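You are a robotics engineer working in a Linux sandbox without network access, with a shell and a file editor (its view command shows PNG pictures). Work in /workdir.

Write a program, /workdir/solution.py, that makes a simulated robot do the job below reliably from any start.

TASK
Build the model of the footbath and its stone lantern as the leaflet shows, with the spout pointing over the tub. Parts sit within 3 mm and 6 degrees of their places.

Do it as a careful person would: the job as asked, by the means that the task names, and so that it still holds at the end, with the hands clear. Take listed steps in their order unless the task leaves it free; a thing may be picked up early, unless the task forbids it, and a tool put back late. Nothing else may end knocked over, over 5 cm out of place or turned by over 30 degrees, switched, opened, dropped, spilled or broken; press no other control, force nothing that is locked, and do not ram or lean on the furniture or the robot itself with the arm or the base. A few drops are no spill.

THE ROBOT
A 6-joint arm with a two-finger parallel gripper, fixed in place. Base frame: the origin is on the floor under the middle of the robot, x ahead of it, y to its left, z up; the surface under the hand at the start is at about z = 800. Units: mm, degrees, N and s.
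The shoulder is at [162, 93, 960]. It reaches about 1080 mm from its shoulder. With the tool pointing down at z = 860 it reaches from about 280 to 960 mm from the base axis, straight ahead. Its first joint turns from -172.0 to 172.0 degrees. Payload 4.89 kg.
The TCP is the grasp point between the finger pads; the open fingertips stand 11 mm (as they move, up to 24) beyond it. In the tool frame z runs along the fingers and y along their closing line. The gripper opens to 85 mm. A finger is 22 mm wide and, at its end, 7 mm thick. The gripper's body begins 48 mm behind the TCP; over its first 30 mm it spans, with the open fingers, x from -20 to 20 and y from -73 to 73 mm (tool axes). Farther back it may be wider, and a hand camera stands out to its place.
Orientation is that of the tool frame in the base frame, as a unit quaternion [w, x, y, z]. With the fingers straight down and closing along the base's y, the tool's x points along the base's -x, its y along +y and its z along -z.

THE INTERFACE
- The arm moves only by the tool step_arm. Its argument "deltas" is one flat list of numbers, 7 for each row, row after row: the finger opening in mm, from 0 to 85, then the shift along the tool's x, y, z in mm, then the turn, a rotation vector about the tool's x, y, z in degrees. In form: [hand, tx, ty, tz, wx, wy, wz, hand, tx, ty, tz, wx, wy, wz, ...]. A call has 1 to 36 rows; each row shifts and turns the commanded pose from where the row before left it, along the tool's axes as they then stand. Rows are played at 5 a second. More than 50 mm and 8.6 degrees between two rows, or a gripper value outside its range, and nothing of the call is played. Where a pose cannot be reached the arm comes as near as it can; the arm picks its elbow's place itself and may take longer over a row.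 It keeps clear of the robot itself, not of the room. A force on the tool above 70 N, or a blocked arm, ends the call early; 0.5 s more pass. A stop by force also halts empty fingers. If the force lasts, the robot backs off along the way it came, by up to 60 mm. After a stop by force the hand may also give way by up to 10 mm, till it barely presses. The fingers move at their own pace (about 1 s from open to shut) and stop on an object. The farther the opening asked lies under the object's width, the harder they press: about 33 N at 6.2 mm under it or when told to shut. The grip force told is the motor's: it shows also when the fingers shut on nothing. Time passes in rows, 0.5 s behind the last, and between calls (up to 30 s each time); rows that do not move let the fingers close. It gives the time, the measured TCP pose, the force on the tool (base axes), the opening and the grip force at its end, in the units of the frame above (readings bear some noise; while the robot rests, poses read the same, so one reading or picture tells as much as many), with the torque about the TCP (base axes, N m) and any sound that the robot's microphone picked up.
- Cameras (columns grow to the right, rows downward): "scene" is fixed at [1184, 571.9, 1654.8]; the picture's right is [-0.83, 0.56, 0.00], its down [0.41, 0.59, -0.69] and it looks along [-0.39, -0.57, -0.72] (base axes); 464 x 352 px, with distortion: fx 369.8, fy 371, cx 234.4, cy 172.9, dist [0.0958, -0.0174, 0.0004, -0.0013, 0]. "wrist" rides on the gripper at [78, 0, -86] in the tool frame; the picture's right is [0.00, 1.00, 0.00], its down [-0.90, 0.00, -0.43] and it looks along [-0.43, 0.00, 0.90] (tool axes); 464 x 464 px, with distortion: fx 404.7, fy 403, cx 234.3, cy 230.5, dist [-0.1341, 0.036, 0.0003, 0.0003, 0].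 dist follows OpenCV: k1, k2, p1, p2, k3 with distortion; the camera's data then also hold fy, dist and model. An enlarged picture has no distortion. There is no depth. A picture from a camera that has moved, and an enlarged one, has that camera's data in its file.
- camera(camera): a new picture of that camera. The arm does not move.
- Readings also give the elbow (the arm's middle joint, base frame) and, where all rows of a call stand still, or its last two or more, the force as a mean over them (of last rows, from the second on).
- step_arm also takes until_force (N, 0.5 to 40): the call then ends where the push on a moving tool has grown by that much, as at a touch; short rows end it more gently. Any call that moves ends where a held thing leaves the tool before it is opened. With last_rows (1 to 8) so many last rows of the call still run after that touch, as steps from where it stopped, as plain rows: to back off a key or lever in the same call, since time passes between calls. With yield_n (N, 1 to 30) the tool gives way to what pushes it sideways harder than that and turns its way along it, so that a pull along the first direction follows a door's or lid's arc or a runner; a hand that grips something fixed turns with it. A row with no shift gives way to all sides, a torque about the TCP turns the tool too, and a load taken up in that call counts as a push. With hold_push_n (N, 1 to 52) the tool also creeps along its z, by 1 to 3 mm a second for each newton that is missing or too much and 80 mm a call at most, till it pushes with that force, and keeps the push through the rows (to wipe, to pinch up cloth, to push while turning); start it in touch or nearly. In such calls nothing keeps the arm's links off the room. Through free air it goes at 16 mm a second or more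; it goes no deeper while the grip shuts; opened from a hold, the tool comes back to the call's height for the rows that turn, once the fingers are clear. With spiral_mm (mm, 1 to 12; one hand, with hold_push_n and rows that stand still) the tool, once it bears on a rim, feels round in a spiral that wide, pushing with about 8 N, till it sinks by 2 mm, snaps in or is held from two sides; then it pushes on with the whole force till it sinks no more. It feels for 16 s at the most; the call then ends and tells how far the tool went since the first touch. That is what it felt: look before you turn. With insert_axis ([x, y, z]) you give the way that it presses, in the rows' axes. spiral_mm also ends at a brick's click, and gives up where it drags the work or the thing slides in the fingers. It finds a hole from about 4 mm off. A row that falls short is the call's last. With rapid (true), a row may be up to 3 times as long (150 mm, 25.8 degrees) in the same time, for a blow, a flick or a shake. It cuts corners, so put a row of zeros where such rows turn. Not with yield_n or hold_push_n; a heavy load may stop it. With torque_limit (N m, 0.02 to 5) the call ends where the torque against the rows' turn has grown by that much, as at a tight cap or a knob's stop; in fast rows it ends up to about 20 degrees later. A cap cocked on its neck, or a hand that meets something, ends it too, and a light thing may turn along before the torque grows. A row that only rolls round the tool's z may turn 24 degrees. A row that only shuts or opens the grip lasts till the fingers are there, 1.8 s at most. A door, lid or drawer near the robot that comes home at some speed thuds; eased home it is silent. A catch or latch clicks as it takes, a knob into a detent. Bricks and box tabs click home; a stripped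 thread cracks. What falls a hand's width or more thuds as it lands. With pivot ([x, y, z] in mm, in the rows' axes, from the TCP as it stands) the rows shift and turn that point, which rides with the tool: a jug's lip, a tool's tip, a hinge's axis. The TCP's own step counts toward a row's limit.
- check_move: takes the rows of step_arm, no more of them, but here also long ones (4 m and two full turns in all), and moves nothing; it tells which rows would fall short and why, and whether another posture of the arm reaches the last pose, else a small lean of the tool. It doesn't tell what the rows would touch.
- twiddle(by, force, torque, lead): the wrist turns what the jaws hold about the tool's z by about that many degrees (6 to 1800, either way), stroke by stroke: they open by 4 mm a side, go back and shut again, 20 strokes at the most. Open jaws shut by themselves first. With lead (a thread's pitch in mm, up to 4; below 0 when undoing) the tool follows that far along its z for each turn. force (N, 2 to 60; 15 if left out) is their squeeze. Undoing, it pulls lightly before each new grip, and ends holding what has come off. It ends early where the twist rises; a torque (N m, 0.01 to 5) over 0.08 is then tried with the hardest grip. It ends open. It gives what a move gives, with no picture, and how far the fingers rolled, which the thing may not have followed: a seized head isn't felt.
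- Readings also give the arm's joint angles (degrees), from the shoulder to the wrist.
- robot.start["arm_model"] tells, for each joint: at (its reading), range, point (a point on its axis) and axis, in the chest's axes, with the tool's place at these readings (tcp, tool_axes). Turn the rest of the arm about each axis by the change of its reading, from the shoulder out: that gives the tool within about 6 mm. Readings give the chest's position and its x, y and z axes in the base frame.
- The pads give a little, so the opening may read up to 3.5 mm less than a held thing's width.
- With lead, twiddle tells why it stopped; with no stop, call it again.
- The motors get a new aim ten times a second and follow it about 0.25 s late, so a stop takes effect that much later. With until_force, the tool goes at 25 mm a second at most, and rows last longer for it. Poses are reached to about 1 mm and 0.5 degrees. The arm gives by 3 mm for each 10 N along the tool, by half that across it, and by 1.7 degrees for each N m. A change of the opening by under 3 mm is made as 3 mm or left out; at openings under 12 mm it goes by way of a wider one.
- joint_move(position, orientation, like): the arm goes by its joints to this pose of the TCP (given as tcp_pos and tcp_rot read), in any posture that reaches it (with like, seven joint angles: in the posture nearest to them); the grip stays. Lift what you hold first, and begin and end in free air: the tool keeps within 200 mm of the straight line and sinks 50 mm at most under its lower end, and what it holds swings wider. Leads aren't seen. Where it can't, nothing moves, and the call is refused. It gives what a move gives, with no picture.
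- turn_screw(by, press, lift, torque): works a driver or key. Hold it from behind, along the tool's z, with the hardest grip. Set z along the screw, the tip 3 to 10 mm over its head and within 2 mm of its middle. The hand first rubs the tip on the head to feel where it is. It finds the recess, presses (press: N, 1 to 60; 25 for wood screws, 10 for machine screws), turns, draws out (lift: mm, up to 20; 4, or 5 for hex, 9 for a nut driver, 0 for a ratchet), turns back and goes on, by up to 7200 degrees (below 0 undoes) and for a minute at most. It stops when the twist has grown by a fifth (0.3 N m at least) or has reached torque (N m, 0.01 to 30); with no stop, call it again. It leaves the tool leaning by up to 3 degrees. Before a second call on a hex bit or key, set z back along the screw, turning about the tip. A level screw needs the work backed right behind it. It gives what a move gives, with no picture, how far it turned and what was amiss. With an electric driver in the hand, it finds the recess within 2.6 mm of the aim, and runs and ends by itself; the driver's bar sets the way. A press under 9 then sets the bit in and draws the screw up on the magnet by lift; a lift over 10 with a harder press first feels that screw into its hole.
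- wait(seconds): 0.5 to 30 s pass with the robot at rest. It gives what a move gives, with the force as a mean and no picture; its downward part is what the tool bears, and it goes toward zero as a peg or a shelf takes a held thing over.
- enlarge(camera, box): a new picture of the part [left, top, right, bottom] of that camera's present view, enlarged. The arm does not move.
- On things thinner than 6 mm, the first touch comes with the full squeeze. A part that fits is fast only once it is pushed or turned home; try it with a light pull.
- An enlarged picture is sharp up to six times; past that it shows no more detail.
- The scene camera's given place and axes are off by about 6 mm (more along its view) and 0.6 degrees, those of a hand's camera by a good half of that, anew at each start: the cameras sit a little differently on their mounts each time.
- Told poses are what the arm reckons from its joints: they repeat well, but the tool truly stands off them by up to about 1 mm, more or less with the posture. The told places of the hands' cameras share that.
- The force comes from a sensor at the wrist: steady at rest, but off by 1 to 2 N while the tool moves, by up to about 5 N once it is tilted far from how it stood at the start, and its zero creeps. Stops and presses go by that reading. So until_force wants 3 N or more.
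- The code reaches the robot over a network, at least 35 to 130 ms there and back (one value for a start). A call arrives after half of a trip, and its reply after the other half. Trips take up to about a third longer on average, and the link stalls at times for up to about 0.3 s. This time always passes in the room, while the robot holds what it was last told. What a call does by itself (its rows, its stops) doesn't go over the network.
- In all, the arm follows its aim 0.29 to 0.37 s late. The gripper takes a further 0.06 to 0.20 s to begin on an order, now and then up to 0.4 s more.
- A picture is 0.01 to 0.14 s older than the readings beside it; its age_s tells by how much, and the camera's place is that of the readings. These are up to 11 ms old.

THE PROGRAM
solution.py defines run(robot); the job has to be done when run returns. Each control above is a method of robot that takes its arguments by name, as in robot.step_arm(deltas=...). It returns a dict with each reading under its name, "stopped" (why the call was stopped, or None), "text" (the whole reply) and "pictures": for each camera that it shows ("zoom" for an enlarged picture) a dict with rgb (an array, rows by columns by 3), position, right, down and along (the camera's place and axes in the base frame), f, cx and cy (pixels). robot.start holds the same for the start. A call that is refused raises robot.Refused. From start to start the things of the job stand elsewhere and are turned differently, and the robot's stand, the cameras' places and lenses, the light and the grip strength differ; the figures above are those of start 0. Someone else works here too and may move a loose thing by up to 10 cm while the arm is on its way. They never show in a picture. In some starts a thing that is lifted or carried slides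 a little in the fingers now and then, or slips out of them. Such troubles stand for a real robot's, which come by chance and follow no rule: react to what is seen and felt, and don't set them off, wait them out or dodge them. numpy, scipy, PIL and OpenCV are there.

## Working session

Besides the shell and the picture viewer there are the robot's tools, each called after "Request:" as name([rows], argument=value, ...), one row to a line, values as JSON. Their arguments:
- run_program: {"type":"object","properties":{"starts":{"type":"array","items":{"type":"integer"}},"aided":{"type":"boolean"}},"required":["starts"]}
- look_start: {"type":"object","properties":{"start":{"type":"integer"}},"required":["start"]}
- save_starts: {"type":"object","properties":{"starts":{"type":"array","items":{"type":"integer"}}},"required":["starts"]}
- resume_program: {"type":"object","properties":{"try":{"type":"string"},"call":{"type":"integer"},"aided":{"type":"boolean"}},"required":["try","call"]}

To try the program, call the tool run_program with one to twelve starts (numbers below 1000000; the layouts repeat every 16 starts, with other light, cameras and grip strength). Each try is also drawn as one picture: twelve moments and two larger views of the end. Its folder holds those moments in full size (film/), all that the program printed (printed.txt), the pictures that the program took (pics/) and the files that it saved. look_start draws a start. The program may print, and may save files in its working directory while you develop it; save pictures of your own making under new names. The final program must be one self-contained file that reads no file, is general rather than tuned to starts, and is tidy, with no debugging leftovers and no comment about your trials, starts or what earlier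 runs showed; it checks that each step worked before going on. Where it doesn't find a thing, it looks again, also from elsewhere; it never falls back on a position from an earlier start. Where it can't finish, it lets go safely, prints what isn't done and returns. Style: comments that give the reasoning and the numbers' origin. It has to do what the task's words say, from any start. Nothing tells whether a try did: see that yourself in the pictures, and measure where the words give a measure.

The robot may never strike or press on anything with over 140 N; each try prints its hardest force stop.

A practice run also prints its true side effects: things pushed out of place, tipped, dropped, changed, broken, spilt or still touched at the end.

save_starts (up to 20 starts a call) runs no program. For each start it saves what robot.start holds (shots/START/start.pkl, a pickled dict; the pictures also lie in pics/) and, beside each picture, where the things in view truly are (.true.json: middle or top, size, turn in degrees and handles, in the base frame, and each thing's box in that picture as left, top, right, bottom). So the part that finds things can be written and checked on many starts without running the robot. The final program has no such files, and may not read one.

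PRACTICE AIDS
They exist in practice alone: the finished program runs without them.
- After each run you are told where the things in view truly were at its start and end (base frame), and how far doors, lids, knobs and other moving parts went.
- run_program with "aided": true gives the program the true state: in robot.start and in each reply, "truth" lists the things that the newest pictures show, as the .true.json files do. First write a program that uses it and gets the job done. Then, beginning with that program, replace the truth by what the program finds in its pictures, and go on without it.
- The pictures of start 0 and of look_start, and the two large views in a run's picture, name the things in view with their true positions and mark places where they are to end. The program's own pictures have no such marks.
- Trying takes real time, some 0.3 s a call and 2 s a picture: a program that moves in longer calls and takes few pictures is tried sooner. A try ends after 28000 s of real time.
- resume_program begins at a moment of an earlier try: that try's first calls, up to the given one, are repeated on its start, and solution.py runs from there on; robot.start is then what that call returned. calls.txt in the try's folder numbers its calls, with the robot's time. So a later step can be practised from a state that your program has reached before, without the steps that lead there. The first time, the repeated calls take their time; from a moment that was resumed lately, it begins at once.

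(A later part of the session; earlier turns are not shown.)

View /workdir/view/a.png

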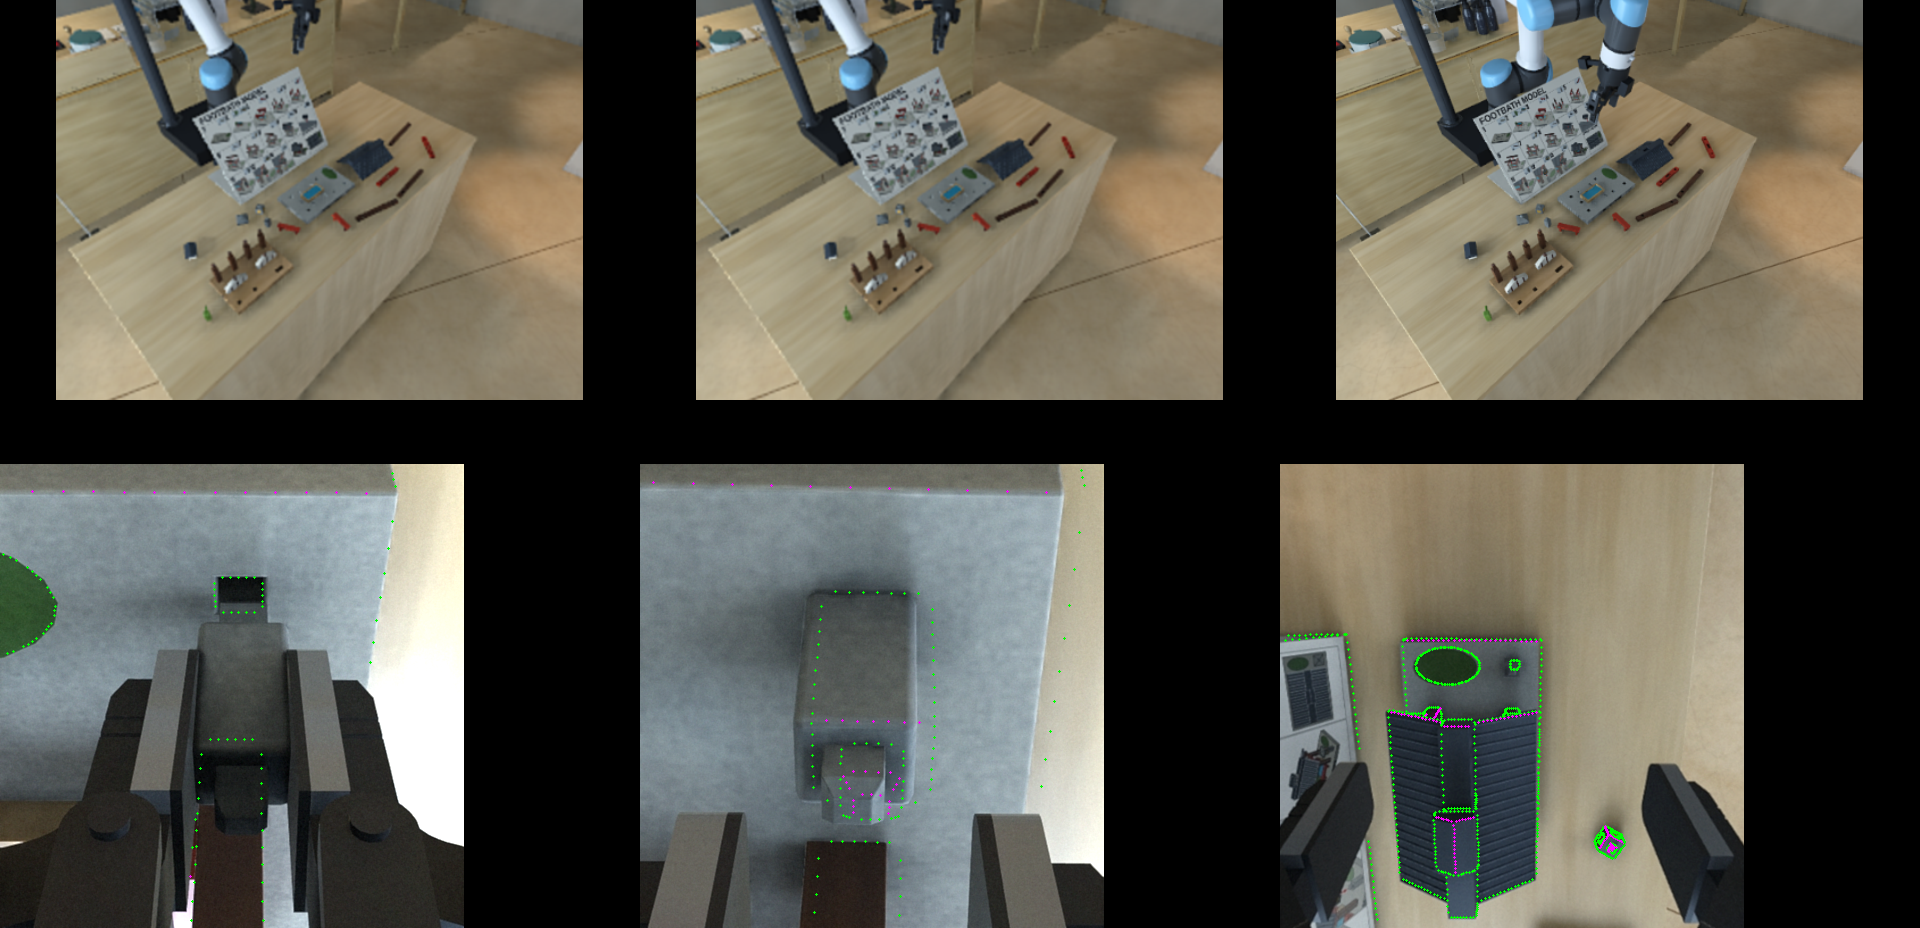

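```bash
cd /workdir && wc -l src/*.py dev/*.py && cat src/a_head.py src/b_shape.py
```

```text
    76 src/a_head.py
   311 src/b_shape.py
   222 src/c_arm.py
   220 src/d_view.py
   225 src/e_fit.py
   113 src/f_grip.py
   208 src/g_shop.py
   236 src/h_hand.py
   175 src/i_build.py
     8 dev/bias.py
    30 dev/feel.py
    13 dev/lag.py
    89 dev/log.py
    14 dev/pos.py
    22 dev/probe.py
     9 dev/roofmap.py
    17 dev/survey0.py
     6 dev/survey1.py
    12 dev/touch.py
    14 dev/try1.py
     9 dev/try2.py
    14 dev/under.py
    35 dev/util.py
  2078 total
"""Builds the footbath model and its stone lantern in the leaflet's order."""
import itertools
from collections import Counter
from functools import cached_property, lru_cache

import cv2
import numpy as np
from scipy import ndimage
from scipy.spatial import ConvexHull, cKDTree
from scipy.spatial.distance import cdist
from scipy.spatial.transform import Rotation

# ------------------------------------------------------------------ poses
# A pose is a 4 x 4 matrix. Lengths are in mm, angles in degrees.

X, Y, Z = np.eye(3)


def unit(v):
    v = np.asarray(v, float)
    return v / np.maximum(np.linalg.norm(v, axis=-1, keepdims=True), 1e-9)


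def shift(x=0.0, y=0.0, z=0.0):
    pose = np.eye(4)
    pose[:3, 3] = x, y, z
    return pose


def turn(x=0.0, y=0.0, z=0.0):
    """The turn by this rotation vector."""
    pose = np.eye(4)
    pose[:3, :3] = cv2.Rodrigues(np.radians([x, y, z]))[0]
    return pose


def frame_at(point, axes=None):
    frame = np.eye(4) if axes is None else axes.copy()
    frame[:3, 3] = point
    return frame


def inverse(pose):
    out = np.eye(4)
    out[:3, :3] = pose[:3, :3].T
    out[:3, 3] = -pose[:3, 3] @ pose[:3, :3]
    return out


def carry(pose, points):
    return np.asarray(points, float) @ pose[:3, :3].T + pose[:3, 3]


def rotvec(pose):
    return Rotation.from_matrix(pose[:3, :3]).as_rotvec(degrees=True)


def heading(v):
    return float(np.degrees(np.arctan2(v[1], v[0])))


def angle(a, b):
    return float(np.degrees(np.arccos(np.clip(unit(a) @ unit(b), -1, 1))))


def norm(v):
    return float(np.linalg.norm(v))


def lengths(vectors):
    return np.linalg.norm(vectors, axis=-1)


def nudge(step):
    """Six numbers (shift, then turn) as a pose."""
    return shift(*step[:3]) @ turn(*step[3:])


# ----------------------------------------------------------------- shapes

# The paints as ranges of log(red / green), log(blue / green) and log(brightness), each less
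# the table's in the same picture, which cancels the camera's colour cast and exposure.
PAINTS = {
    "red": ((0.45, -0.2, -1.5), (1.3, 0.3, 0.1)),
    "brown": ((0.10, -0.15, -1.8), (0.36, 0.2, -0.55)),
    "slate": ((-0.34, 0.22, -1.5), (-0.12, 0.48, -0.42)),
    "stone": ((-0.26, 0.12, -1.3), (-0.06, 0.34, 0.0)),
    "white": ((-0.24, 0.13, -0.7), (-0.06, 0.34, 0.9)),
    "water": ((-1.8, 0.2, -1.0), (-0.5, 0.7, 0.2)),
    "green": ((-0.8, -0.9, -1.3), (-0.16, -0.05, 0.1)),
    "yellow": ((-0.05, -1.0, -1.0), (0.25, -0.3, 0.4)),
}


def rect(z, length, width, x=0.0, y=0.0):
    return [(x + a * length / 2, y + b * width / 2, z)
            for a, b in ((-1, -1), (1, -1), (1, 1), (-1, 1))]


def circle(centre, u, v, count=12):
    a = np.linspace(0, 2 * np.pi, count, endpoint=False)[:, None]
    return centre + np.cos(a) * np.asarray(u) + np.sin(a) * np.asarray(v)


class Solid:
    """A convex body skinned over rings of corners. Its edges are rounded by
    `bevel`; on a `smooth` one they show only as its outline."""

    def __init__(self, paint, rings, bevel=0.0, smooth=False):
        rings = np.array(rings, float)
        levels, n = rings.shape[:2]
        self.paint, self.rings, self.bevel, self.smooth, self.marks = paint, rings, bevel, smooth, []
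        self.corners = rings.reshape(-1, 3)
        loops = [list(range(n)), list(range((levels - 1) * n, levels * n))]
        loops += [[k * n + i, k * n + (i + 1) % n, (k + 1) * n + (i + 1) % n, (k + 1) * n + i]
                  for k in range(levels - 1) for i in range(n)]
        self.faces, sides = [], {}
        for loop in loops:
            face = self.corners[loop]
            normal = unit(np.cross(face, np.roll(face, -1, 0)).sum(0))
            normal *= np.sign(normal @ (face[0] - self.corners.mean(0)))
            self.faces.append((face, normal))
            for pair in zip(loop, loop[1:] + loop[:1]):
                sides.setdefault(tuple(sorted(pair)), []).append(normal)
        self.edges = [(self.corners[i], self.corners[j], *two) for (i, j), two in sides.items()]
        self.normals = np.array([normal for _, normal in self.faces])
        self.offsets = np.array([normal @ face[0] for face, normal in self.faces])

    def outside(self, points):
        """About how far the points lie outside (below 0: inside)."""
        return (points @ self.normals.T - self.offsets).max(1)

    def hides(self, points, eye, grow):
        """Whether the solid, grown by so much, cuts each point's line of sight."""
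        depth = points @ self.normals.T - self.offsets - grow
        slope = (eye - points) @ self.normals.T
        slope[np.abs(slope) < 1e-9] = 1e-9
        cut = -depth / slope
        enter = np.where(slope < 0, cut, 0).max(1, initial=0)
        return enter < np.where(slope > 0, cut, 1).min(1, initial=1)


def block(paint, *levels, x=0.0, y=0.0, bevel=0.0):
    """An upright solid through rectangles, each given as (z, length, width)."""
    return Solid(paint, [rect(*level, x, y) for level in levels], bevel)


def prism(paint, outline, length, bevel=0.0):
    """An outline of (y, z) corners drawn out along x."""
    return Solid(paint, [[(x, y, z) for y, z in outline] for x in (-length / 2, length / 2)], bevel)


def spread(corners, spacing):
    """Points all over a convex face, its edges included."""
    corners = np.asarray(corners, float)
    u = unit(corners[1] - corners[0])
    v = np.cross(unit(np.cross(u, corners[2] - corners[1])), u)
    flat = (corners - corners[0]) @ np.stack([u, v], 1)
    axes = [np.arange(lo + spacing / 2, hi, spacing) for lo, hi in zip(flat.min(0), flat.max(0))]
    grid = np.stack(np.meshgrid(*axes), -1).reshape(-1, 2)
    for a, b in zip(flat, np.roll(flat, -1, 0)):
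        grid = grid[(grid - a) @ [a[1] - b[1], b[0] - a[0]] > 0]
    rim = [np.linspace(a, b, int(norm(b - a) / spacing) + 1, endpoint=False)
           for a, b in zip(corners, np.roll(corners, -1, 0))]
    return np.vstack(rim + [corners[0] + grid @ np.stack([u, v])])


class Shape:
    """A kind of thing, upright, with its origin under its middle.

    marks: (paint, corners, normal) of holes and painted patches.
    turns: into how many like positions a full turn about z brings it.
    flats: pairs of faces for the pads, as (axis across them, low corner, high corner).
    """

    def __init__(self, name, solids, marks=(), turns=1, flats=(), reversible=False):
        self.name, self.solids, self.turns, self.flats = name, solids, turns, flats
        self.marks = [(paint, np.array(corners, float), n) for paint, corners, n in marks]
        for solid in solids:
            solid.marks = [mark for mark in self.marks if solid.outside(mark[1]).max() < 0.5]
        self.paints = {solid.paint for solid in solids} | {mark[0] for mark in marks}
        self.corners = np.vstack([solid.corners for solid in solids])
        self.middle = middle_of(self.corners)
        self.painted = np.vstack([solid.corners for solid in solids if solid.paint in PAINTS]
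                                 + [corners for paint, corners, _ in self.marks if paint in PAINTS] or [self.corners])
        self.paint_middle, self.paint_length = middle_of(self.painted), np.ptp(self.painted, axis=0).max()
        self.radius = np.linalg.norm(self.corners - self.middle, axis=1).max()
        self.height = self.corners[:, 2].max()
        self.likes = [turn(z=360 * k / turns) for k in range(turns)]
        if reversible:
            self.likes += [like @ shift(z=self.height) @ turn(x=180) for like in self.likes]
        faces = [face for solid in solids for face, _ in solid.faces]
        self.skin = np.vstack([spread(face, max(3, self.radius / 30)) for face in faces])
        self.rough = thin_out(self.skin, max(8, self.radius / 14))
        self._sample_edges()

    def _sample_edges(self):
        edges = [(*edge, solid.bevel, solid.smooth) for solid in self.solids
                 for edge in solid.edges if edge[2] @ edge[3] < 0.999]
        edges += [(a, b, n, n, 0.0, False) for _, corners, n in self.marks
                  for a, b in zip(corners, np.roll(corners, -1, 0))]
        # Short edges are sampled more densely: they alone fix a beam along its length.
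        samples = [(a + (b - a) * t, unit(b - a), *rest) for a, b, *rest in edges
                   for t in np.linspace(0, 1, int(norm(b - a) ** 0.65) + 3)[1:-1]]
        self.edge_points = [np.array(column) for column in zip(*samples)]

    def outside(self, points):
        return np.min([solid.outside(points) for solid in self.solids], 0)

    def tilt(self, pose):
        """How far from upright it is at that pose."""
        return min(angle((pose @ like)[:3, 2], Z) for like in self.likes)

    @cached_property
    def balance(self):
        """About where the centre of mass is."""
        return np.average([solid.corners.mean(0) for solid in self.solids], 0,
                          [ConvexHull(solid.corners).volume for solid in self.solids])

    @cached_property
    def rests(self):
        """The ways in which it can lie on the table, upright first: on each face
        of its hull that has the centre of mass above it."""
        hull = ConvexHull(self.corners).equations
        rests = [shift(z=TABLE)]
        for plane in hull:
            up = -plane[:3]
            under = self.balance + up * (plane[:3] @ self.balance + plane[3])
            known = any(angle(up, like[:3, :3] @ rest[2, :3]) < 2 for rest in rests for like in self.likes)
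            if not known and (hull[:, :3] @ under + hull[:, 3]).max() < 0.01:
                axis = unit(np.cross(up, Z)) if up[2] > -0.999 else X
                rests.append(shift(z=TABLE - plane[3]) @ turn(*axis * angle(up, Z)))
        return rests


def middle_of(points):
    return (points.min(0) + points.max(0)) / 2


def thin_out(points, cell):
    return points[np.unique(np.round(points / cell), axis=0, return_index=True)[1]]


def hole(z, length, width, x=0.0, y=0.0, normal=Z):
    return "hole", rect(z, length, width, x, y), normal


def patches(paint, y, x_range, z_range, turns):
    """A patch on the side at y, repeated round the z axis."""
    (x0, x1), (z0, z1) = x_range, z_range
    corners = [(x0, y, z0), (x1, y, z0), (x1, y, z1), (x0, y, z1)]
    ways = [turn(z=360 * k / turns) for k in range(turns)]
    return [(paint, carry(way, corners), way[:3, 1]) for way in ways]


def foot(paint, length, width, top=10.0, x=0.0, taper=3.5):
    """A chamfered tenon that points down."""
    return block(paint, (0, length - taper, width - taper), (2.5, length, width), (top, length, width), x=x)


def peg(paint, bottom, top, tip, chamfer):
    """A chamfered tenon that points up."""
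    return block(paint, (bottom, 8, 8), (top - chamfer, 8, 8), (top, tip, tip))


def beam(name, paint, length, mortises):
    marks = [hole(z, size, 8.6, x, normal=normal) for x, size in mortises
             for z, normal in ((0, -Z), (11, Z))]
    flats = [(axis, (-length / 2, -8, 0), (length / 2, 8, 11)) for axis in (1, 2)]
    return Shape(name, [block(paint, (0, length, 16), (11, length, 16))], marks, 2, flats, True)


# The kit's sizes, measured by fitting these shapes to enlarged pictures from several sides.
TABLE = 800.0
DECK = 18.0     # the base's upper face over the table
BASE = Shape(
    "base", [block("plate", (2, 230, 144), (DECK, 230, 144), x=22)],
    [hole(DECK, 9.4, 9.4, x, y) for x, y in ((-58, -42), (-58, 42), (58, -42), (58, 42), (-50, 0), (112, -44))]
    + [hole(DECK, 6.5, 16.5, x, y) for x in (-26, 26) for y in (-34, 34)]
    + [("plate", rect(DECK, 76.7, 40.9), Z),
       ("green", circle((110.3, 26, DECK + 0.2), 19.8 * X, 33.7 * Y, 24), Z)])
TUB = Shape(
    "tub", [block("wood", (0, 72.5, 36.5), (2.5, 76, 40), (17, 76, 40))],
    [("water", rect(17, 67, 31), Z)], 2,
    [(1, (-38, -20, 2.5), (38, 20, 17)), (0, (-38, -20, 2.5), (38, 20, 17))])
SPOUT = Shape(
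    "spout",
    [foot("green", 9, 9), block("green", (10, 14, 14), (40, 14, 14), bevel=2.5),
     Solid("green", [circle(centre, (0.72, 0, 2.91), 3 * Y) for centre in ((6, 0, 33.4), (23.3, 0, 29.1))],
           smooth=True)],
    flats=[(1, (-6, -7, 11), (6, 7, 39)), (0, (-7, -6, 11), (7, 6, 27))])
BENCH = Shape(
    "bench",
    [foot("red", 6, 15.8, 17, x, 2.6) for x in (-26, 26)] + [block("red", (17, 70, 15.8), (25, 70, 15.8), bevel=0.7)],
    turns=2, flats=[(axis, (-35, -8, 17), (35, 8, 25)) for axis in (1, 0)])
POST = Shape(
    "post",
    [foot("brown", 9, 9), block("brown", (10, 14, 14), (72, 14, 14), bevel=0.6), peg("brown", 72, 93.5, 4, 3)],
    turns=4, flats=[(axis, (-7, -7, 10), (7, 7, 72)) for axis in (0, 1)])
SHORT_BEAM = beam("short beam", "red", 114, ((-42, 8.6), (0, 24.4), (42, 8.6)))
LONG_BEAM = beam("long beam", "brown", 160, ((-58, 8.6), (58, 8.6)))
GABLE = Shape(
    "gable",
    [foot("brown", 24, 8), block("white", (10, 65, 12), (26.4, 65, 12), (41, 16, 12)), peg("brown", 41, 51, 4, 3)],
    [mark for x, top in ((-19, 32), (0, 41), (19, 32)) for mark in patches("brown", 6.2, (x - 2, x + 2), (10, top), 2)],
    2, [(1, (-16, -6, 10), (16, 6, 39)), (0, (-32.5, -6, 10), (32.5, 6, 26.4))])
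ROOF = Shape(
    "roof",
    [prism("slate", [(12 * s, 33), (66 * s, 0), (66 * s, 5), (12 * s, 36.5)], 168) for s in (-1, 1)]
    + [block("slate", (33, 172, 24), (52.5, 172, 24))],
    [hole(52.5, 24.6, 10.5)], 2, [(1, (-86, -12, 40), (86, 12, 52.5))])
VENT = Shape(
    "steam vent",
    [foot("brown", 24, 10), block("white", (10, 36, 22), (23, 36, 22)),
     prism("slate", [(-16, 23), (16, 23), (16, 31), (0, 38), (-16, 31)], 46, 0.7)],
    turns=2, flats=[(1, (-23, -16, 23), (23, 16, 31)), (0, (-23, -14, 23), (23, 14, 34))])
PILLAR = Shape(
    "stone pillar",
    [foot("stone", 9, 9), block("stone", (10, 16, 16), (38, 16, 16), bevel=1.6), peg("stone", 38, 45.5, 4.6, 2.4)],
    turns=4, flats=[(axis, (-8, -8, 11), (8, 8, 37)) for axis in (0, 1)])
LIGHT_BOX = Shape(
    "light box", [block("stone", (0, 24, 24), (20, 24, 24), bevel=1.0), peg("stone", 20, 27, 4.6, 2.4)],
    patches("yellow", 12.2, (-5.5, 5.5), (6, 16), 4) + [hole(0, 8.6, 8.6, normal=-Z)],
    4, [(axis, (-12, -12, 0), (12, 12, 20)) for axis in (0, 1)])
HAT = Shape(
    "stone hat",
    [block("stone", (0, 36, 36), (9, 36, 36), (18, 7, 7), bevel=0.6),
     Solid("stone", [circle(z * Z, r * X, r * Y) for z, r in ((17.5, 3.6), (20, 4.7), (22.4, 4.1), (27, 0.5))],
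           smooth=True)],
    [hole(0, 8.6, 8.6, normal=-Z)], 4, [(axis, (-18, -18, 0), (18, 18, 9)) for axis in (0, 1)])
RACK = Shape(
    "rack", [block("wood", (0, 190, 130), (18, 190, 130))],
    [hole(18, length, 10.5, x, -45) for x, length in ((-75, 10.5), (-25, 10.5), (60, 25.2))])
# The leaflet is an A3 sheet on a board that leans back by 30 degrees, with a foot behind it.
LEAFLET = Shape(
    "leaflet", [prism("white", [(0, 0), (4, 0), (153, 262), (149, 264)], 422),
                block("white", (0, 422, 188), (2, 422, 188), y=98)])
# The fully open pads in the tool's frame: dark rubber on bright plates, with rounded tips.
PADS = Shape(
    "pads", [block("pad", (-28, 22, 6.65), (8.3, 22, 6.65), (10.4, 18, 6.65), y=y) for y in (-46.18, 46.18)],
    [("pad", [(11.05, side * y, z) for y, z in ((44.4, -28), (49.5, -28), (49.5, 8.3), (44.4, 8.3))], X)
     for side in (-1, 1)])

RACKED = ([(POST, shift(x, 45, 8)) for x in (-75, -25, 25, 75)]
          + [(GABLE, shift(x, 0, 8)) for x in (-50, 50)])
# The posts shade the rack to their own colour, so the full rack is found by its edges alone.
FULL_RACK = Shape(
    "rack", RACK.solids + [Solid("wood", carry(pose, solid.rings), solid.bevel)
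                           for shape, pose in RACKED for solid in shape.solids], RACK.marks)

# The leaflet's steps 2 to 13: the part, its place on the base, and how deep its joint is.
# The tub goes in before the spout, whose pipe (its x axis) then points over it.
STEPS = (
    [(TUB, shift(0, 0, DECK - 6), 6), (SPOUT, shift(-50, 0, DECK - 10), 10)]
    + [(BENCH, shift(0, y, DECK - 6), 6) for y in (34, -34)]
    + [(POST, shift(x, y, DECK - 10), 10) for y in (42, -42) for x in (58, -58)]
    + [(SHORT_BEAM, shift(x, 0, DECK + 62) @ turn(z=90), 21.5) for x in (-58, 58)]
    + [(LONG_BEAM, shift(0, y, DECK + 73), 10.5) for y in (42, -42)]
    + [(GABLE, shift(x, 0, DECK + 63) @ turn(z=90), 10) for x in (58, -58)]
    + [(LONG_BEAM, shift(0, 0, DECK + 104), 10), (ROOF, shift(0, 0, DECK + 76), 6),
       (VENT, shift(0, 0, DECK + 118.5), 10), (PILLAR, shift(112, -44, DECK - 10), 10),
       (LIGHT_BOX, shift(112, -44, DECK + 28), 7.5), (HAT, shift(112, -44, DECK + 48), 7)])
KIT = [shape for shape, _, _ in STEPS]


class Body:
    """A thing in the room. `seat` is its place on the base once it is built in."""

    def __init__(self, shape, pose):
        self.shape, self.pose, self.seat = shape, pose, None

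    @property
    def middle(self):
        return carry(self.pose, self.shape.middle)

    @property
    def corners(self):
        return carry(self.pose, self.shape.corners)

    def overhangs(self, points, margin=0.0):
        """Which points lie within its outline as seen from above."""
        sides = ConvexHull(self.corners[:, :2]).equations
        return (points[:, :2] @ sides[:, :2].T + sides[:, 2]).max(1) < margin


def without(bodies, *left_out):
    return [body for body in bodies if body not in left_out]
```

```bash
cd /workdir && cat src/c_arm.py src/d_view.py
```

```text
# ---------------------------------------------------------------- the arm

# Lengths as robot.start["arm_model"] tells them.
SHOULDER = np.array([60.0, 0.0, 960.0])     # on the first joint's axis
UPPER_ARM, FOREARM, WRIST_ASIDE, WRIST_LINK, WRIST_TO_TCP = 425.0, 392.0, 134.0, 100.0, 242.1
DOWN = turn(y=180)
LINK_MARGIN = 16.0      # the leaflet's top, which the links pass, is known to about 10 mm


class Trouble(Exception):
    """A step did not work out; the message says how."""


class Dropped(Trouble):
    """The held part has left the fingers."""


class Bumped(Trouble):
    """The hand has met something that was not expected there."""


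class Lost(Trouble):
    """Trying again would not help."""


def posture(tool):
    """The last joint's angle and the links as (end, end, radius), elbow up;
    None where that is out of reach or near a joint's end or a singular posture."""
    along = tool[:3, 2]
    wrist = tool[:3, 3] - WRIST_TO_TCP * along
    out = wrist - SHOULDER
    if np.hypot(*out[:2]) < 300:
        return None
    first = np.arctan2(out[1], out[0]) - np.arcsin(WRIST_ASIDE / np.hypot(*out[:2]))
    ahead = np.array([np.cos(first), np.sin(first), 0])
    aside = np.array([-ahead[1], ahead[0], 0])
    link = unit((along @ ahead) * Z - along[2] * ahead)
    knuckle = wrist - WRIST_LINK * link
    r, h = (knuckle - SHOULDER) @ ahead, knuckle[2] - SHOULDER[2]
    bend = (r * r + h * h - UPPER_ARM ** 2 - FOREARM ** 2) / (2 * UPPER_ARM * FOREARM)
    if not -0.85 < bend < 0.975 or abs(along @ aside) > 0.93:     # elbow within 13 to 148 degrees
        return None
    second = np.arctan2(r, h) - np.arctan2(FOREARM * np.sqrt(1 - bend ** 2), UPPER_ARM + FOREARM * bend)
    elbow = SHOULDER + UPPER_ARM * (np.sin(second) * ahead + np.cos(second) * Z)
    roll = np.degrees(np.arctan2(link @ tool[:3, 1], -link @ tool[:3, 0]))
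    forearm_end = knuckle - 127 * aside
    return roll, [(SHOULDER + 138 * aside, elbow + 138 * aside, 62), (elbow, elbow + 160 * aside, 68),
                  (elbow, forearm_end, 64), (forearm_end - 20 * aside, knuckle, 62), (knuckle, wrist, 55),
                  (wrist, tool[:3, 3] - 110 * along, 48)]


def fingertip(opening):
    """How far the tips stand beyond the TCP: they swing on 57 mm links, from 11 to 24 mm."""
    return min(24.0, np.sqrt(57.15 ** 2 - (opening / 2 - 5) ** 2) - 32.1)


def hand_boxes(opening):
    """The half of the hand at y > 0 as boxes (low corner, high corner), from the stated
    sizes and from pictures: pad, finger, two links, body, barrel, camera with its stalk."""
    y, tip = opening / 2, fingertip(opening)
    return np.array([[(-11, y, tip - 38), (11, y + 7.5, tip)],
                     [(-8, y + 7, tip - 38), (8, y + 15, tip - 4)],
                     [(-20, y + 2, -48), (20, y + 24, tip - 34)],
                     [(-20, y + 2, -48), (20, min(73, y + 42), tip - 46)],
                     [(-20, 0, -80), (20, 73, -48)],
                     [(-38, 0, -145), (38, 40, -74)],
                     [(38, 0, -122), (104, 20, -76)]])


def hand_gap(points, opening):
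    """The least distance from the hand of points given in the tool's frame."""
    points = np.column_stack([points[:, 0], np.abs(points[:, 1]), points[:, 2]])
    points = points[((points > (-65, -1, -170)) & (points < (130, 100, 50))).all(1)]
    gap = 25.0
    for low, high in hand_boxes(opening) if len(points) else ():
        beyond = np.maximum(np.maximum(low - points, points - high), 0)
        gap = min(gap, np.sqrt(np.einsum("ij,ij->i", beyond, beyond).min()))
    return gap


def hand_height(tool, opening):
    """The height of the hand's lowest corner over the table."""
    up = np.array([tool[2, 0], -abs(tool[2, 1]), tool[2, 2]])
    return tool[2, 3] + (hand_boxes(opening) * up).min(1).sum(1).min() - TABLE


def between(start, end, stride=42.0, swing=7.5):
    """Poses from after start to end, a row apart. The hand rolls the way that
    keeps the last joint within its range."""
    ends = posture(start), posture(end)
    lean = unit(np.cross(start[:3, 2], end[:3, 2])) * angle(start[:3, 2], end[:3, 2])
    twist = heading((inverse(turn(*lean) @ start) @ end)[:3, 0])
    if all(ends):
        twist += 360 * round((ends[1][0] - ends[0][0] - twist) / 360)
    way = end[:3, 3] - start[:3, 3]
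    count = int(max(norm(way) / stride, np.hypot(norm(lean), twist) / swing)) + 1
    poses = []
    for t in np.arange(1, count + 1) / count:
        pose = turn(*lean * t) @ start @ turn(z=twist * t)
        pose[:3, 3] = start[:3, 3] + way * t
        poses.append(pose)
    return poses


class Room:
    """What the arm has to keep clear of, as points on the things' faces."""

    def __init__(self, bodies):
        none = [np.zeros((0, 3))]
        self.skin = np.vstack(none + [carry(body.pose, body.shape.skin) for body in bodies])
        self.rough = np.vstack(none + [carry(body.pose, body.shape.rough) for body in bodies])
        self.tall = self.rough[self.rough[:, 2] > TABLE + 60]
        self.tree = cKDTree(self.rough)

    def link_gap(self, tool, roll_limit=168.0):
        """How far the arm's links are from the things and the table; below 0 out of reach."""
        found = posture(tool)
        if not found or abs(found[0]) > roll_limit:
            return -np.inf
        gap = np.inf
        for a, b, radius in found[1]:
            offsets = self.tall - a
            offsets -= np.clip(offsets @ (b - a) / ((b - a) @ (b - a)), 0, 1)[:, None] * (b - a)
            nearest = np.sqrt(np.einsum("ij,ij->i", offsets, offsets).min(initial=1e9))
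            gap = min(gap, min(nearest, a[2] - TABLE, b[2] - TABLE) - radius)
        return gap

    def gap(self, tool, opening):
        """The hand's distance from the things, up to 25 mm."""
        return hand_gap(carry(inverse(tool), self.skin), opening)

    def free(self, tool, opening, load, margin, link_margin=0.0):
        """Whether arm, hand and load (points in the tool's frame) pass here."""
        if hand_height(tool, opening) < margin or self.link_gap(tool, 173.0) < max(margin, link_margin):
            return False
        if hand_gap(carry(inverse(tool), self.rough), opening) < margin:
            return False
        if load is None:
            return True
        load = carry(tool, load)
        return (load[:, 2].min() > TABLE + margin
                and self.tree.query(load, distance_upper_bound=margin)[0].min() >= margin)

    def route(self, start, end, opening, load=None):
        """A clear way as a list of poses, or None. It keeps 20 mm off everything,
        less only near its two ends."""
        link_margin = min(LINK_MARGIN, self.link_gap(start, 180.0)) - 4

        def clear(pose):
            travelled = min(norm(pose[:3, 3] - other[:3, 3]) for other in (start, end))
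            return travelled < 1 or self.free(pose, opening, load, min(20.0, 1 + travelled / 4), link_margin)

        for stations in self._detours(start, end):
            legs = list(zip([start] + stations, stations + [end]))
            if all(map(clear, stations)) and all(clear(pose) for leg in legs for pose in between(*leg, 18.0)):
                return [pose for leg in legs for pose in between(*leg)]
        return None

    @staticmethod
    def _detours(start, end):
        def raised(pose, z, inward):
            toward = unit((SHOULDER - pose[:3, 3]) * (1, 1, 0))
            rise = max(0.0, z - pose[2, 3])
            return [shift(*(rise * (Z + inward * toward))) @ pose] if rise > 1 else []

        if norm(start[:2, 3] - end[:2, 3]) < 40:
            yield []
        # From 130 mm up, hand and load pass over any loose part, wherever it has got to.
        heights = TABLE + np.array([130, 170, 210, 250, 300, 350, 400])
        for z, inward in itertools.product(heights, (0.0, 0.4, 1.0)):
            yield raised(start, z, inward) + raised(end, z, inward)
        direct = between(start, end, 10.0)
        for z, share, radius in itertools.product(heights[1:], (0.5, 0.0, 0.99), (700, 780, 600)):
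            via = direct[int(share * len(direct))].copy()
            toward = unit((direct[len(direct) // 2][:3, 3] - SHOULDER) * (1, 1, 0))
            via[:3, 3] = *(SHOULDER + radius * toward)[:2], z
            for lift, inward in ((z, 0.0), (z, 0.5), (heights[0], 0.4)):
                yield raised(start, lift, inward) + [via] + raised(end, lift, inward)


class Arm:
    """Turns poses into rows and keeps the last readings."""

    def __init__(self, robot):
        self.robot = robot
        self.asked = 85.0       # the opening that the rows ask for
        self._read(robot.start)

    def _read(self, reply):
        w, x, y, z = reply["tcp_rot"]
        self.tool = shift(*reply["tcp_pos"])
        self.tool[:3, :3] = Rotation.from_quat([x, y, z, w]).as_matrix()
        self.opening, self.roll = reply["opening"], reply["joint angles"][-1]
        self.force = np.array(reply.get("mean force", reply["ft_force"]))

    def play(self, poses, still=2, **options):
        """Goes through the poses, then stands for some rows so that the arm stops
        ringing. Returns why it was stopped, or None."""
        poses = list(poses) or [self.tool]
        poses += poses[-1:] * still
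        while poses:
            poses = between(self.tool, poses[0], 48.0, 8.3) + poses[1:]
            batch, poses = poses[:36], poses[36:]
            steps = [inverse(a) @ b for a, b in zip([self.tool] + batch, batch)]
            rows = [float(n) for step in steps for n in (self.asked, *step[:3, 3], *rotvec(step))]
            reply = self.robot.step_arm(deltas=rows, **options)
            self._read(reply)
            if reply["stopped"]:
                return reply["stopped"]
        return None

    def line(self, goal, stride=42.0, still=2, **options):
        return self.play(between(self.tool, goal, stride), still, **options)

    def fingers(self, opening):
        self.asked = float(np.clip(opening, 0, 85))
        self.play([], still=2)

    def rest(self):
        self._read(self.robot.wait(seconds=0.5))


# --------------------------------------------------------------- pictures

def camera_pose(picture):
    pose = shift(*picture["position"])
    left, _, right = np.linalg.svd(np.stack([picture[k] for k in ("right", "down", "along")], 1))
    pose[:3, :3] = left @ right
    return pose


def finger_solids(opening):
    return [block("hand", (low[2], *(high - low)[:2]), (high[2], *(high - low)[:2]), y=side * (low[1] + high[1]) / 2)
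            for low, high in hand_boxes(opening)[:4] for side in (-1, 1)]


class Sight:
    """What the wrist camera sees, or would see, with the tool at some pose."""

    def __init__(self, tool, pose, f, centre, size, fingers):
        self.tool, self.pose, self.f, self.fingers = tool, pose, f, fingers
        self.centre, self.size = np.array(centre), np.array(size)

    @property
    def eye(self):
        return self.pose[:3, 3]

    def project(self, points):
        local = (points - self.eye) @ self.pose[:3, :3]
        return local[..., :2] / np.maximum(local[..., 2:], 5.0) * self.f + self.centre

    def ground(self, pixels, z):
        """Where the pixels' lines of sight meet the level z."""
        flat = (np.asarray(pixels, float) - self.centre) / self.f
        rays = flat @ self.pose[:3, :2].T + self.pose[:3, 2]
        return self.eye + rays * ((z - self.eye[2]) / np.minimum(rays[..., 2:], -0.05))

    def scale(self, point):
        """Pixels to the mm at that point."""
        return self.f / np.maximum((point - self.eye) @ self.pose[:3, 2], 5.0)

    def within(self, pixels, border=3):
        return ((pixels >= border) & (pixels < self.size - 1 - border)).all(-1)

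    def hidden(self, points, others):
        """Which points lie behind the fingers or other bodies."""
        hidden = np.zeros(len(points), bool)
        if not len(points):
            return hidden
        middle = points.mean(0)
        width, sight = np.linalg.norm(points - middle, axis=1).max(), unit(self.eye - middle)
        groups = [(body.shape.solids, body.pose, -0.5) for body in others
                  if norm(np.cross(body.middle - middle, sight)) < width + body.shape.radius]
        for solids, pose, grow in groups + [(self.fingers, self.tool, 0.4)]:
            local, eye = carry(inverse(pose), points), carry(inverse(pose), self.eye)
            for solid in solids:
                hidden |= solid.hides(local, eye, grow)
        return hidden

    def shows(self, points, others, border=3):
        return self.within(self.project(points), border) & ~self.hidden(points, others)

    def outline(self, body, others=()):
        """Points on the body's visible edges, the edges' directions, and which of them
        are sure to show (outlines and marks, unlike creases within one colour)."""
        points, along, n1, n2, bevel, smooth = body.shape.edge_points
        eye = carry(inverse(body.pose), self.eye)
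        sight = unit(eye - points)
        front, back = np.sort([(sight * n).sum(1) for n in (n1, n2)], 0)[::-1]
        rim = back < 0
        # A rounded edge shows where the line of sight grazes it.
        graze = unit(np.cross(along, sight))
        graze *= np.sign((graze * (n1 + n2)).sum(1, keepdims=True))
        fold = (n1 * n2).sum(1, keepdims=True)
        seen = points + bevel[:, None] * (np.where(rim[:, None], graze, unit(n1 + n2)) - (n1 + n2) / (1 + fold))
        seen = carry(body.pose, seen)
        keep = np.flatnonzero((front > 0.05) & (rim | ~smooth & (back > 0.1)) & self.within(self.project(seen)))
        for solid in body.shape.solids:
            keep = keep[~solid.hides(points[keep], eye, -0.05)]
        keep = keep[~self.hidden(seen[keep], others)]
        return seen[keep], along[keep] @ body.pose[:3, :3].T, (rim | (fold[:, 0] > 0.999))[keep]

    def cover(self, bodies, fingers=False):
        """The mask of the pixels that these bodies take up."""
        mask = np.zeros(self.size[::-1], np.uint8)
        groups = [(body.shape.solids, body.pose) for body in bodies]
        for solids, pose in groups + [(self.fingers, self.tool)] * fingers:
            for solid in solids:
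                pixels = self.project(carry(pose, solid.corners)).round().astype(np.int32)
                cv2.fillConvexPoly(mask, cv2.convexHull(pixels), 1)
        return mask > 0

    def painted(self, body):
        """The mask of the pixels where the body shows one of the PAINTS."""
        mask = np.zeros(self.size[::-1], np.uint8)
        eye = carry(inverse(body.pose), self.eye)
        for solid in sorted(body.shape.solids, key=lambda solid: -norm(solid.corners.mean(0) - eye)):
            for paint, corners, normal in [(solid.paint, *face) for face in solid.faces] + solid.marks:
                if normal @ (eye - corners[0]) > 0:
                    pixels = self.project(carry(body.pose, corners)).round().astype(np.int32)
                    cv2.fillConvexPoly(mask, pixels, int(paint in PAINTS))
        return mask > 0

    def sample(self, image, points):
        u, v = np.moveaxis(np.clip(self.project(points).round().astype(int), 0, self.size - 1), -1, 0)
        return image[v, u]


class View(Sight):
    """A picture of the wrist camera, without distortion. `mount` is the camera's pose on the tool."""

    def __init__(self, picture, tool, mount, opening, tint):
        self.rgb, self.tint = picture["rgb"], tint
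        centre = np.array([picture["cx"], picture["cy"]]) - 0.5     # told from the pixels' corners
        super().__init__(tool, tool @ mount, float(picture["f"]), centre, self.rgb.shape[1::-1],
                         finger_solids(opening))
        if "dist" in picture:
            lens, ideal = (np.array([[self.f, 0, centre[0]], [0, fy, centre[1]], [0, 0, 1]])
                           for fy in (picture["fy"], self.f))
            maps = cv2.initUndistortRectifyMap(lens, np.array(picture["dist"], float), None, ideal,
                                               self.rgb.shape[1::-1], cv2.CV_32FC1)
            self.rgb = cv2.remap(self.rgb, *maps, cv2.INTER_CUBIC, borderMode=cv2.BORDER_REPLICATE)
        self.smooth = cv2.GaussianBlur(self.rgb.astype(np.float32), (0, 0), 0.9)
        self._paints = {}

    @cached_property
    def tones(self):
        logs = np.log(self.smooth + 6)      # 6 grey levels keep the grain out of dark places
        return np.dstack([logs[..., 0] - logs[..., 1], logs[..., 2] - logs[..., 1], logs.mean(2)])

    @cached_property
    def table_tone(self):
        """The middle of the tones that lie near the table's known tint."""
        tones, tone = self.tones[::4, ::4].reshape(-1, 3), np.array([*self.tint, 4.9])
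        for reach in (0.12, 0.08):
            near = (np.linalg.norm(tones[:, :2] - tone[:2], axis=1) < reach) & (tones[:, 2] > 4.0)
            if near.mean() > 0.02:
                tone = np.median(tones[near], 0)
        return tone.astype(np.float32)

    def paint(self, names):
        """How well each pixel fits one of these paints, from 0 to 1."""
        names = frozenset(names).intersection(PAINTS)
        if names not in self._paints:
            tones, best = self.tones - self.table_tone, np.zeros(self.size[::-1], np.float32)
            for low, high in np.float32([PAINTS[name] for name in names]):
                beyond = np.maximum(np.maximum(low - tones, tones - high), 0) / np.float32([0.05, 0.06, 0.18])
                best = np.maximum(best, np.exp(-np.einsum("ijk,ijk->ij", beyond, beyond)))
            self._paints[names] = best
        return self._paints[names]

    def edges_across(self, points, along, reach):
        """Looks for edges up to `reach` mm to either side of each point. Returns the
        directions looked in, and the offsets (mm) and strengths (0 to 1) of the three best."""
        pixels = self.project(points)
        tangent = unit(self.project(points + 0.1 * along) - pixels)
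        normal = tangent[:, ::-1] * (1, -1)
        across = unit(np.cross(along, self.eye - points))
        gain = ((self.project(points + 0.1 * across) - pixels) * normal).sum(1) / 0.1
        half = int(max(2.0, reach * np.median(np.abs(gain)))) + 2
        steps = np.arange(-half, half + 0.1, 0.5)
        grid = pixels[:, None] + steps[:, None] * normal[:, None]
        profile = np.mean([cv2.remap(self.smooth, (grid + k * tangent[:, None]).astype(np.float32), None,
                                     cv2.INTER_CUBIC, borderMode=cv2.BORDER_REPLICATE) for k in (-2, 0, 2)], 0)
        slope = np.linalg.norm(profile[:, 2:] - profile[:, :-2], axis=2)
        before, here, after = slope[:, :-2], slope[:, 1:-1], slope[:, 2:]
        # Grain gives slopes of about 1 grey level a pixel, soft shadows 2 % of the brightness.
        faint = 1.5 + 0.03 * profile[:, 2:-2].mean(2)
        strength = ((here >= before) & (here > after)) * here ** 2 / (here ** 2 + faint ** 2)
        offsets = steps[2:-2] + 0.25 * (before - after) / np.minimum(before - 2 * here + after, -1e-6)
        best = np.argsort(-strength, 1)[:, :3]
        return (across, np.take_along_axis(offsets, best, 1) / gain[:, None],
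                np.take_along_axis(strength, best, 1))

    @cached_property
    def edge_distances(self):
        """For each of 8 edge directions, how many pixels away the nearest such edge is."""
        level = 1.5 + 0.03 * self.smooth.mean(2, keepdims=True)
        dx, dy = (cv2.Sobel(self.smooth, cv2.CV_32F, k, 1 - k) * (12.5 / level) for k in (1, 0))
        edges = cv2.Canny(dx.astype(np.int16), dy.astype(np.int16), 45, 90, L2gradient=True) > 0
        twice = np.arctan2(-2 * (dx * dy).sum(2), (dy * dy - dx * dx).sum(2))
        return np.array([
            cv2.distanceTransform((~(edges & (np.cos(twice - k * np.pi / 4) > 0.72))).astype(np.uint8),
                                  cv2.DIST_L2, 3) for k in range(8)]).clip(0, 99)


class Eyes:
    """Takes the wrist camera's pictures."""

    def __init__(self, robot, arm):
        self.robot, self.arm = robot, arm
        self.lens = robot.start["pictures"]["wrist"]
        self.told_mount = self.mount = inverse(arm.tool) @ camera_pose(self.lens)
        self.tint = np.zeros(2)     # the table's log(red / green) and log(blue / green)

    def _view(self, picture):
        # The told places of camera and TCP disagree by up to 1 mm. The arm is steered
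        # by the TCP's, so the pictures go by that too.
        tool = frame_at(self.arm.tool[:3, 3], camera_pose(picture) @ inverse(self.told_mount))
        return View(picture, tool, self.mount, self.arm.opening, self.tint)

    def sight(self, tool, opening):
        return Sight(tool, tool @ self.mount, self.lens["f"], (self.lens["cx"], self.lens["cy"]),
                     self.lens["rgb"].shape[1::-1], finger_solids(opening))

    def wide(self):
        return self._view(self.robot.camera(camera="wrist")["pictures"]["wrist"])

    def close(self, points, margin):
        """A picture enlarged round these points, with about so many mm to spare."""
        sight = self.sight(self.arm.tool, self.arm.opening)
        flat = np.clip((sight.project(points) - sight.centre) / sight.f, -0.7, 0.7)
        pixels = flat * (1 + self.lens["dist"][0] * (flat ** 2).sum(1, keepdims=True)) * sight.f + sight.centre
        low, high = np.clip([pixels.min(0), pixels.max(0)], 0, sight.size)
        side = max((high - low).max() + 2 * margin * np.median(sight.scale(points)), sight.size[0] / 6)
        if side > 0.85 * sight.size[0]:
            return self.wide()
        corner = np.clip((low + high - side) / 2, 0, sight.size - side)
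        box = [int(n) for n in (*corner, *(corner.astype(int) + side))]
        return self._view(self.robot.enlarge(camera="wrist", box=box)["pictures"]["zoom"])
```

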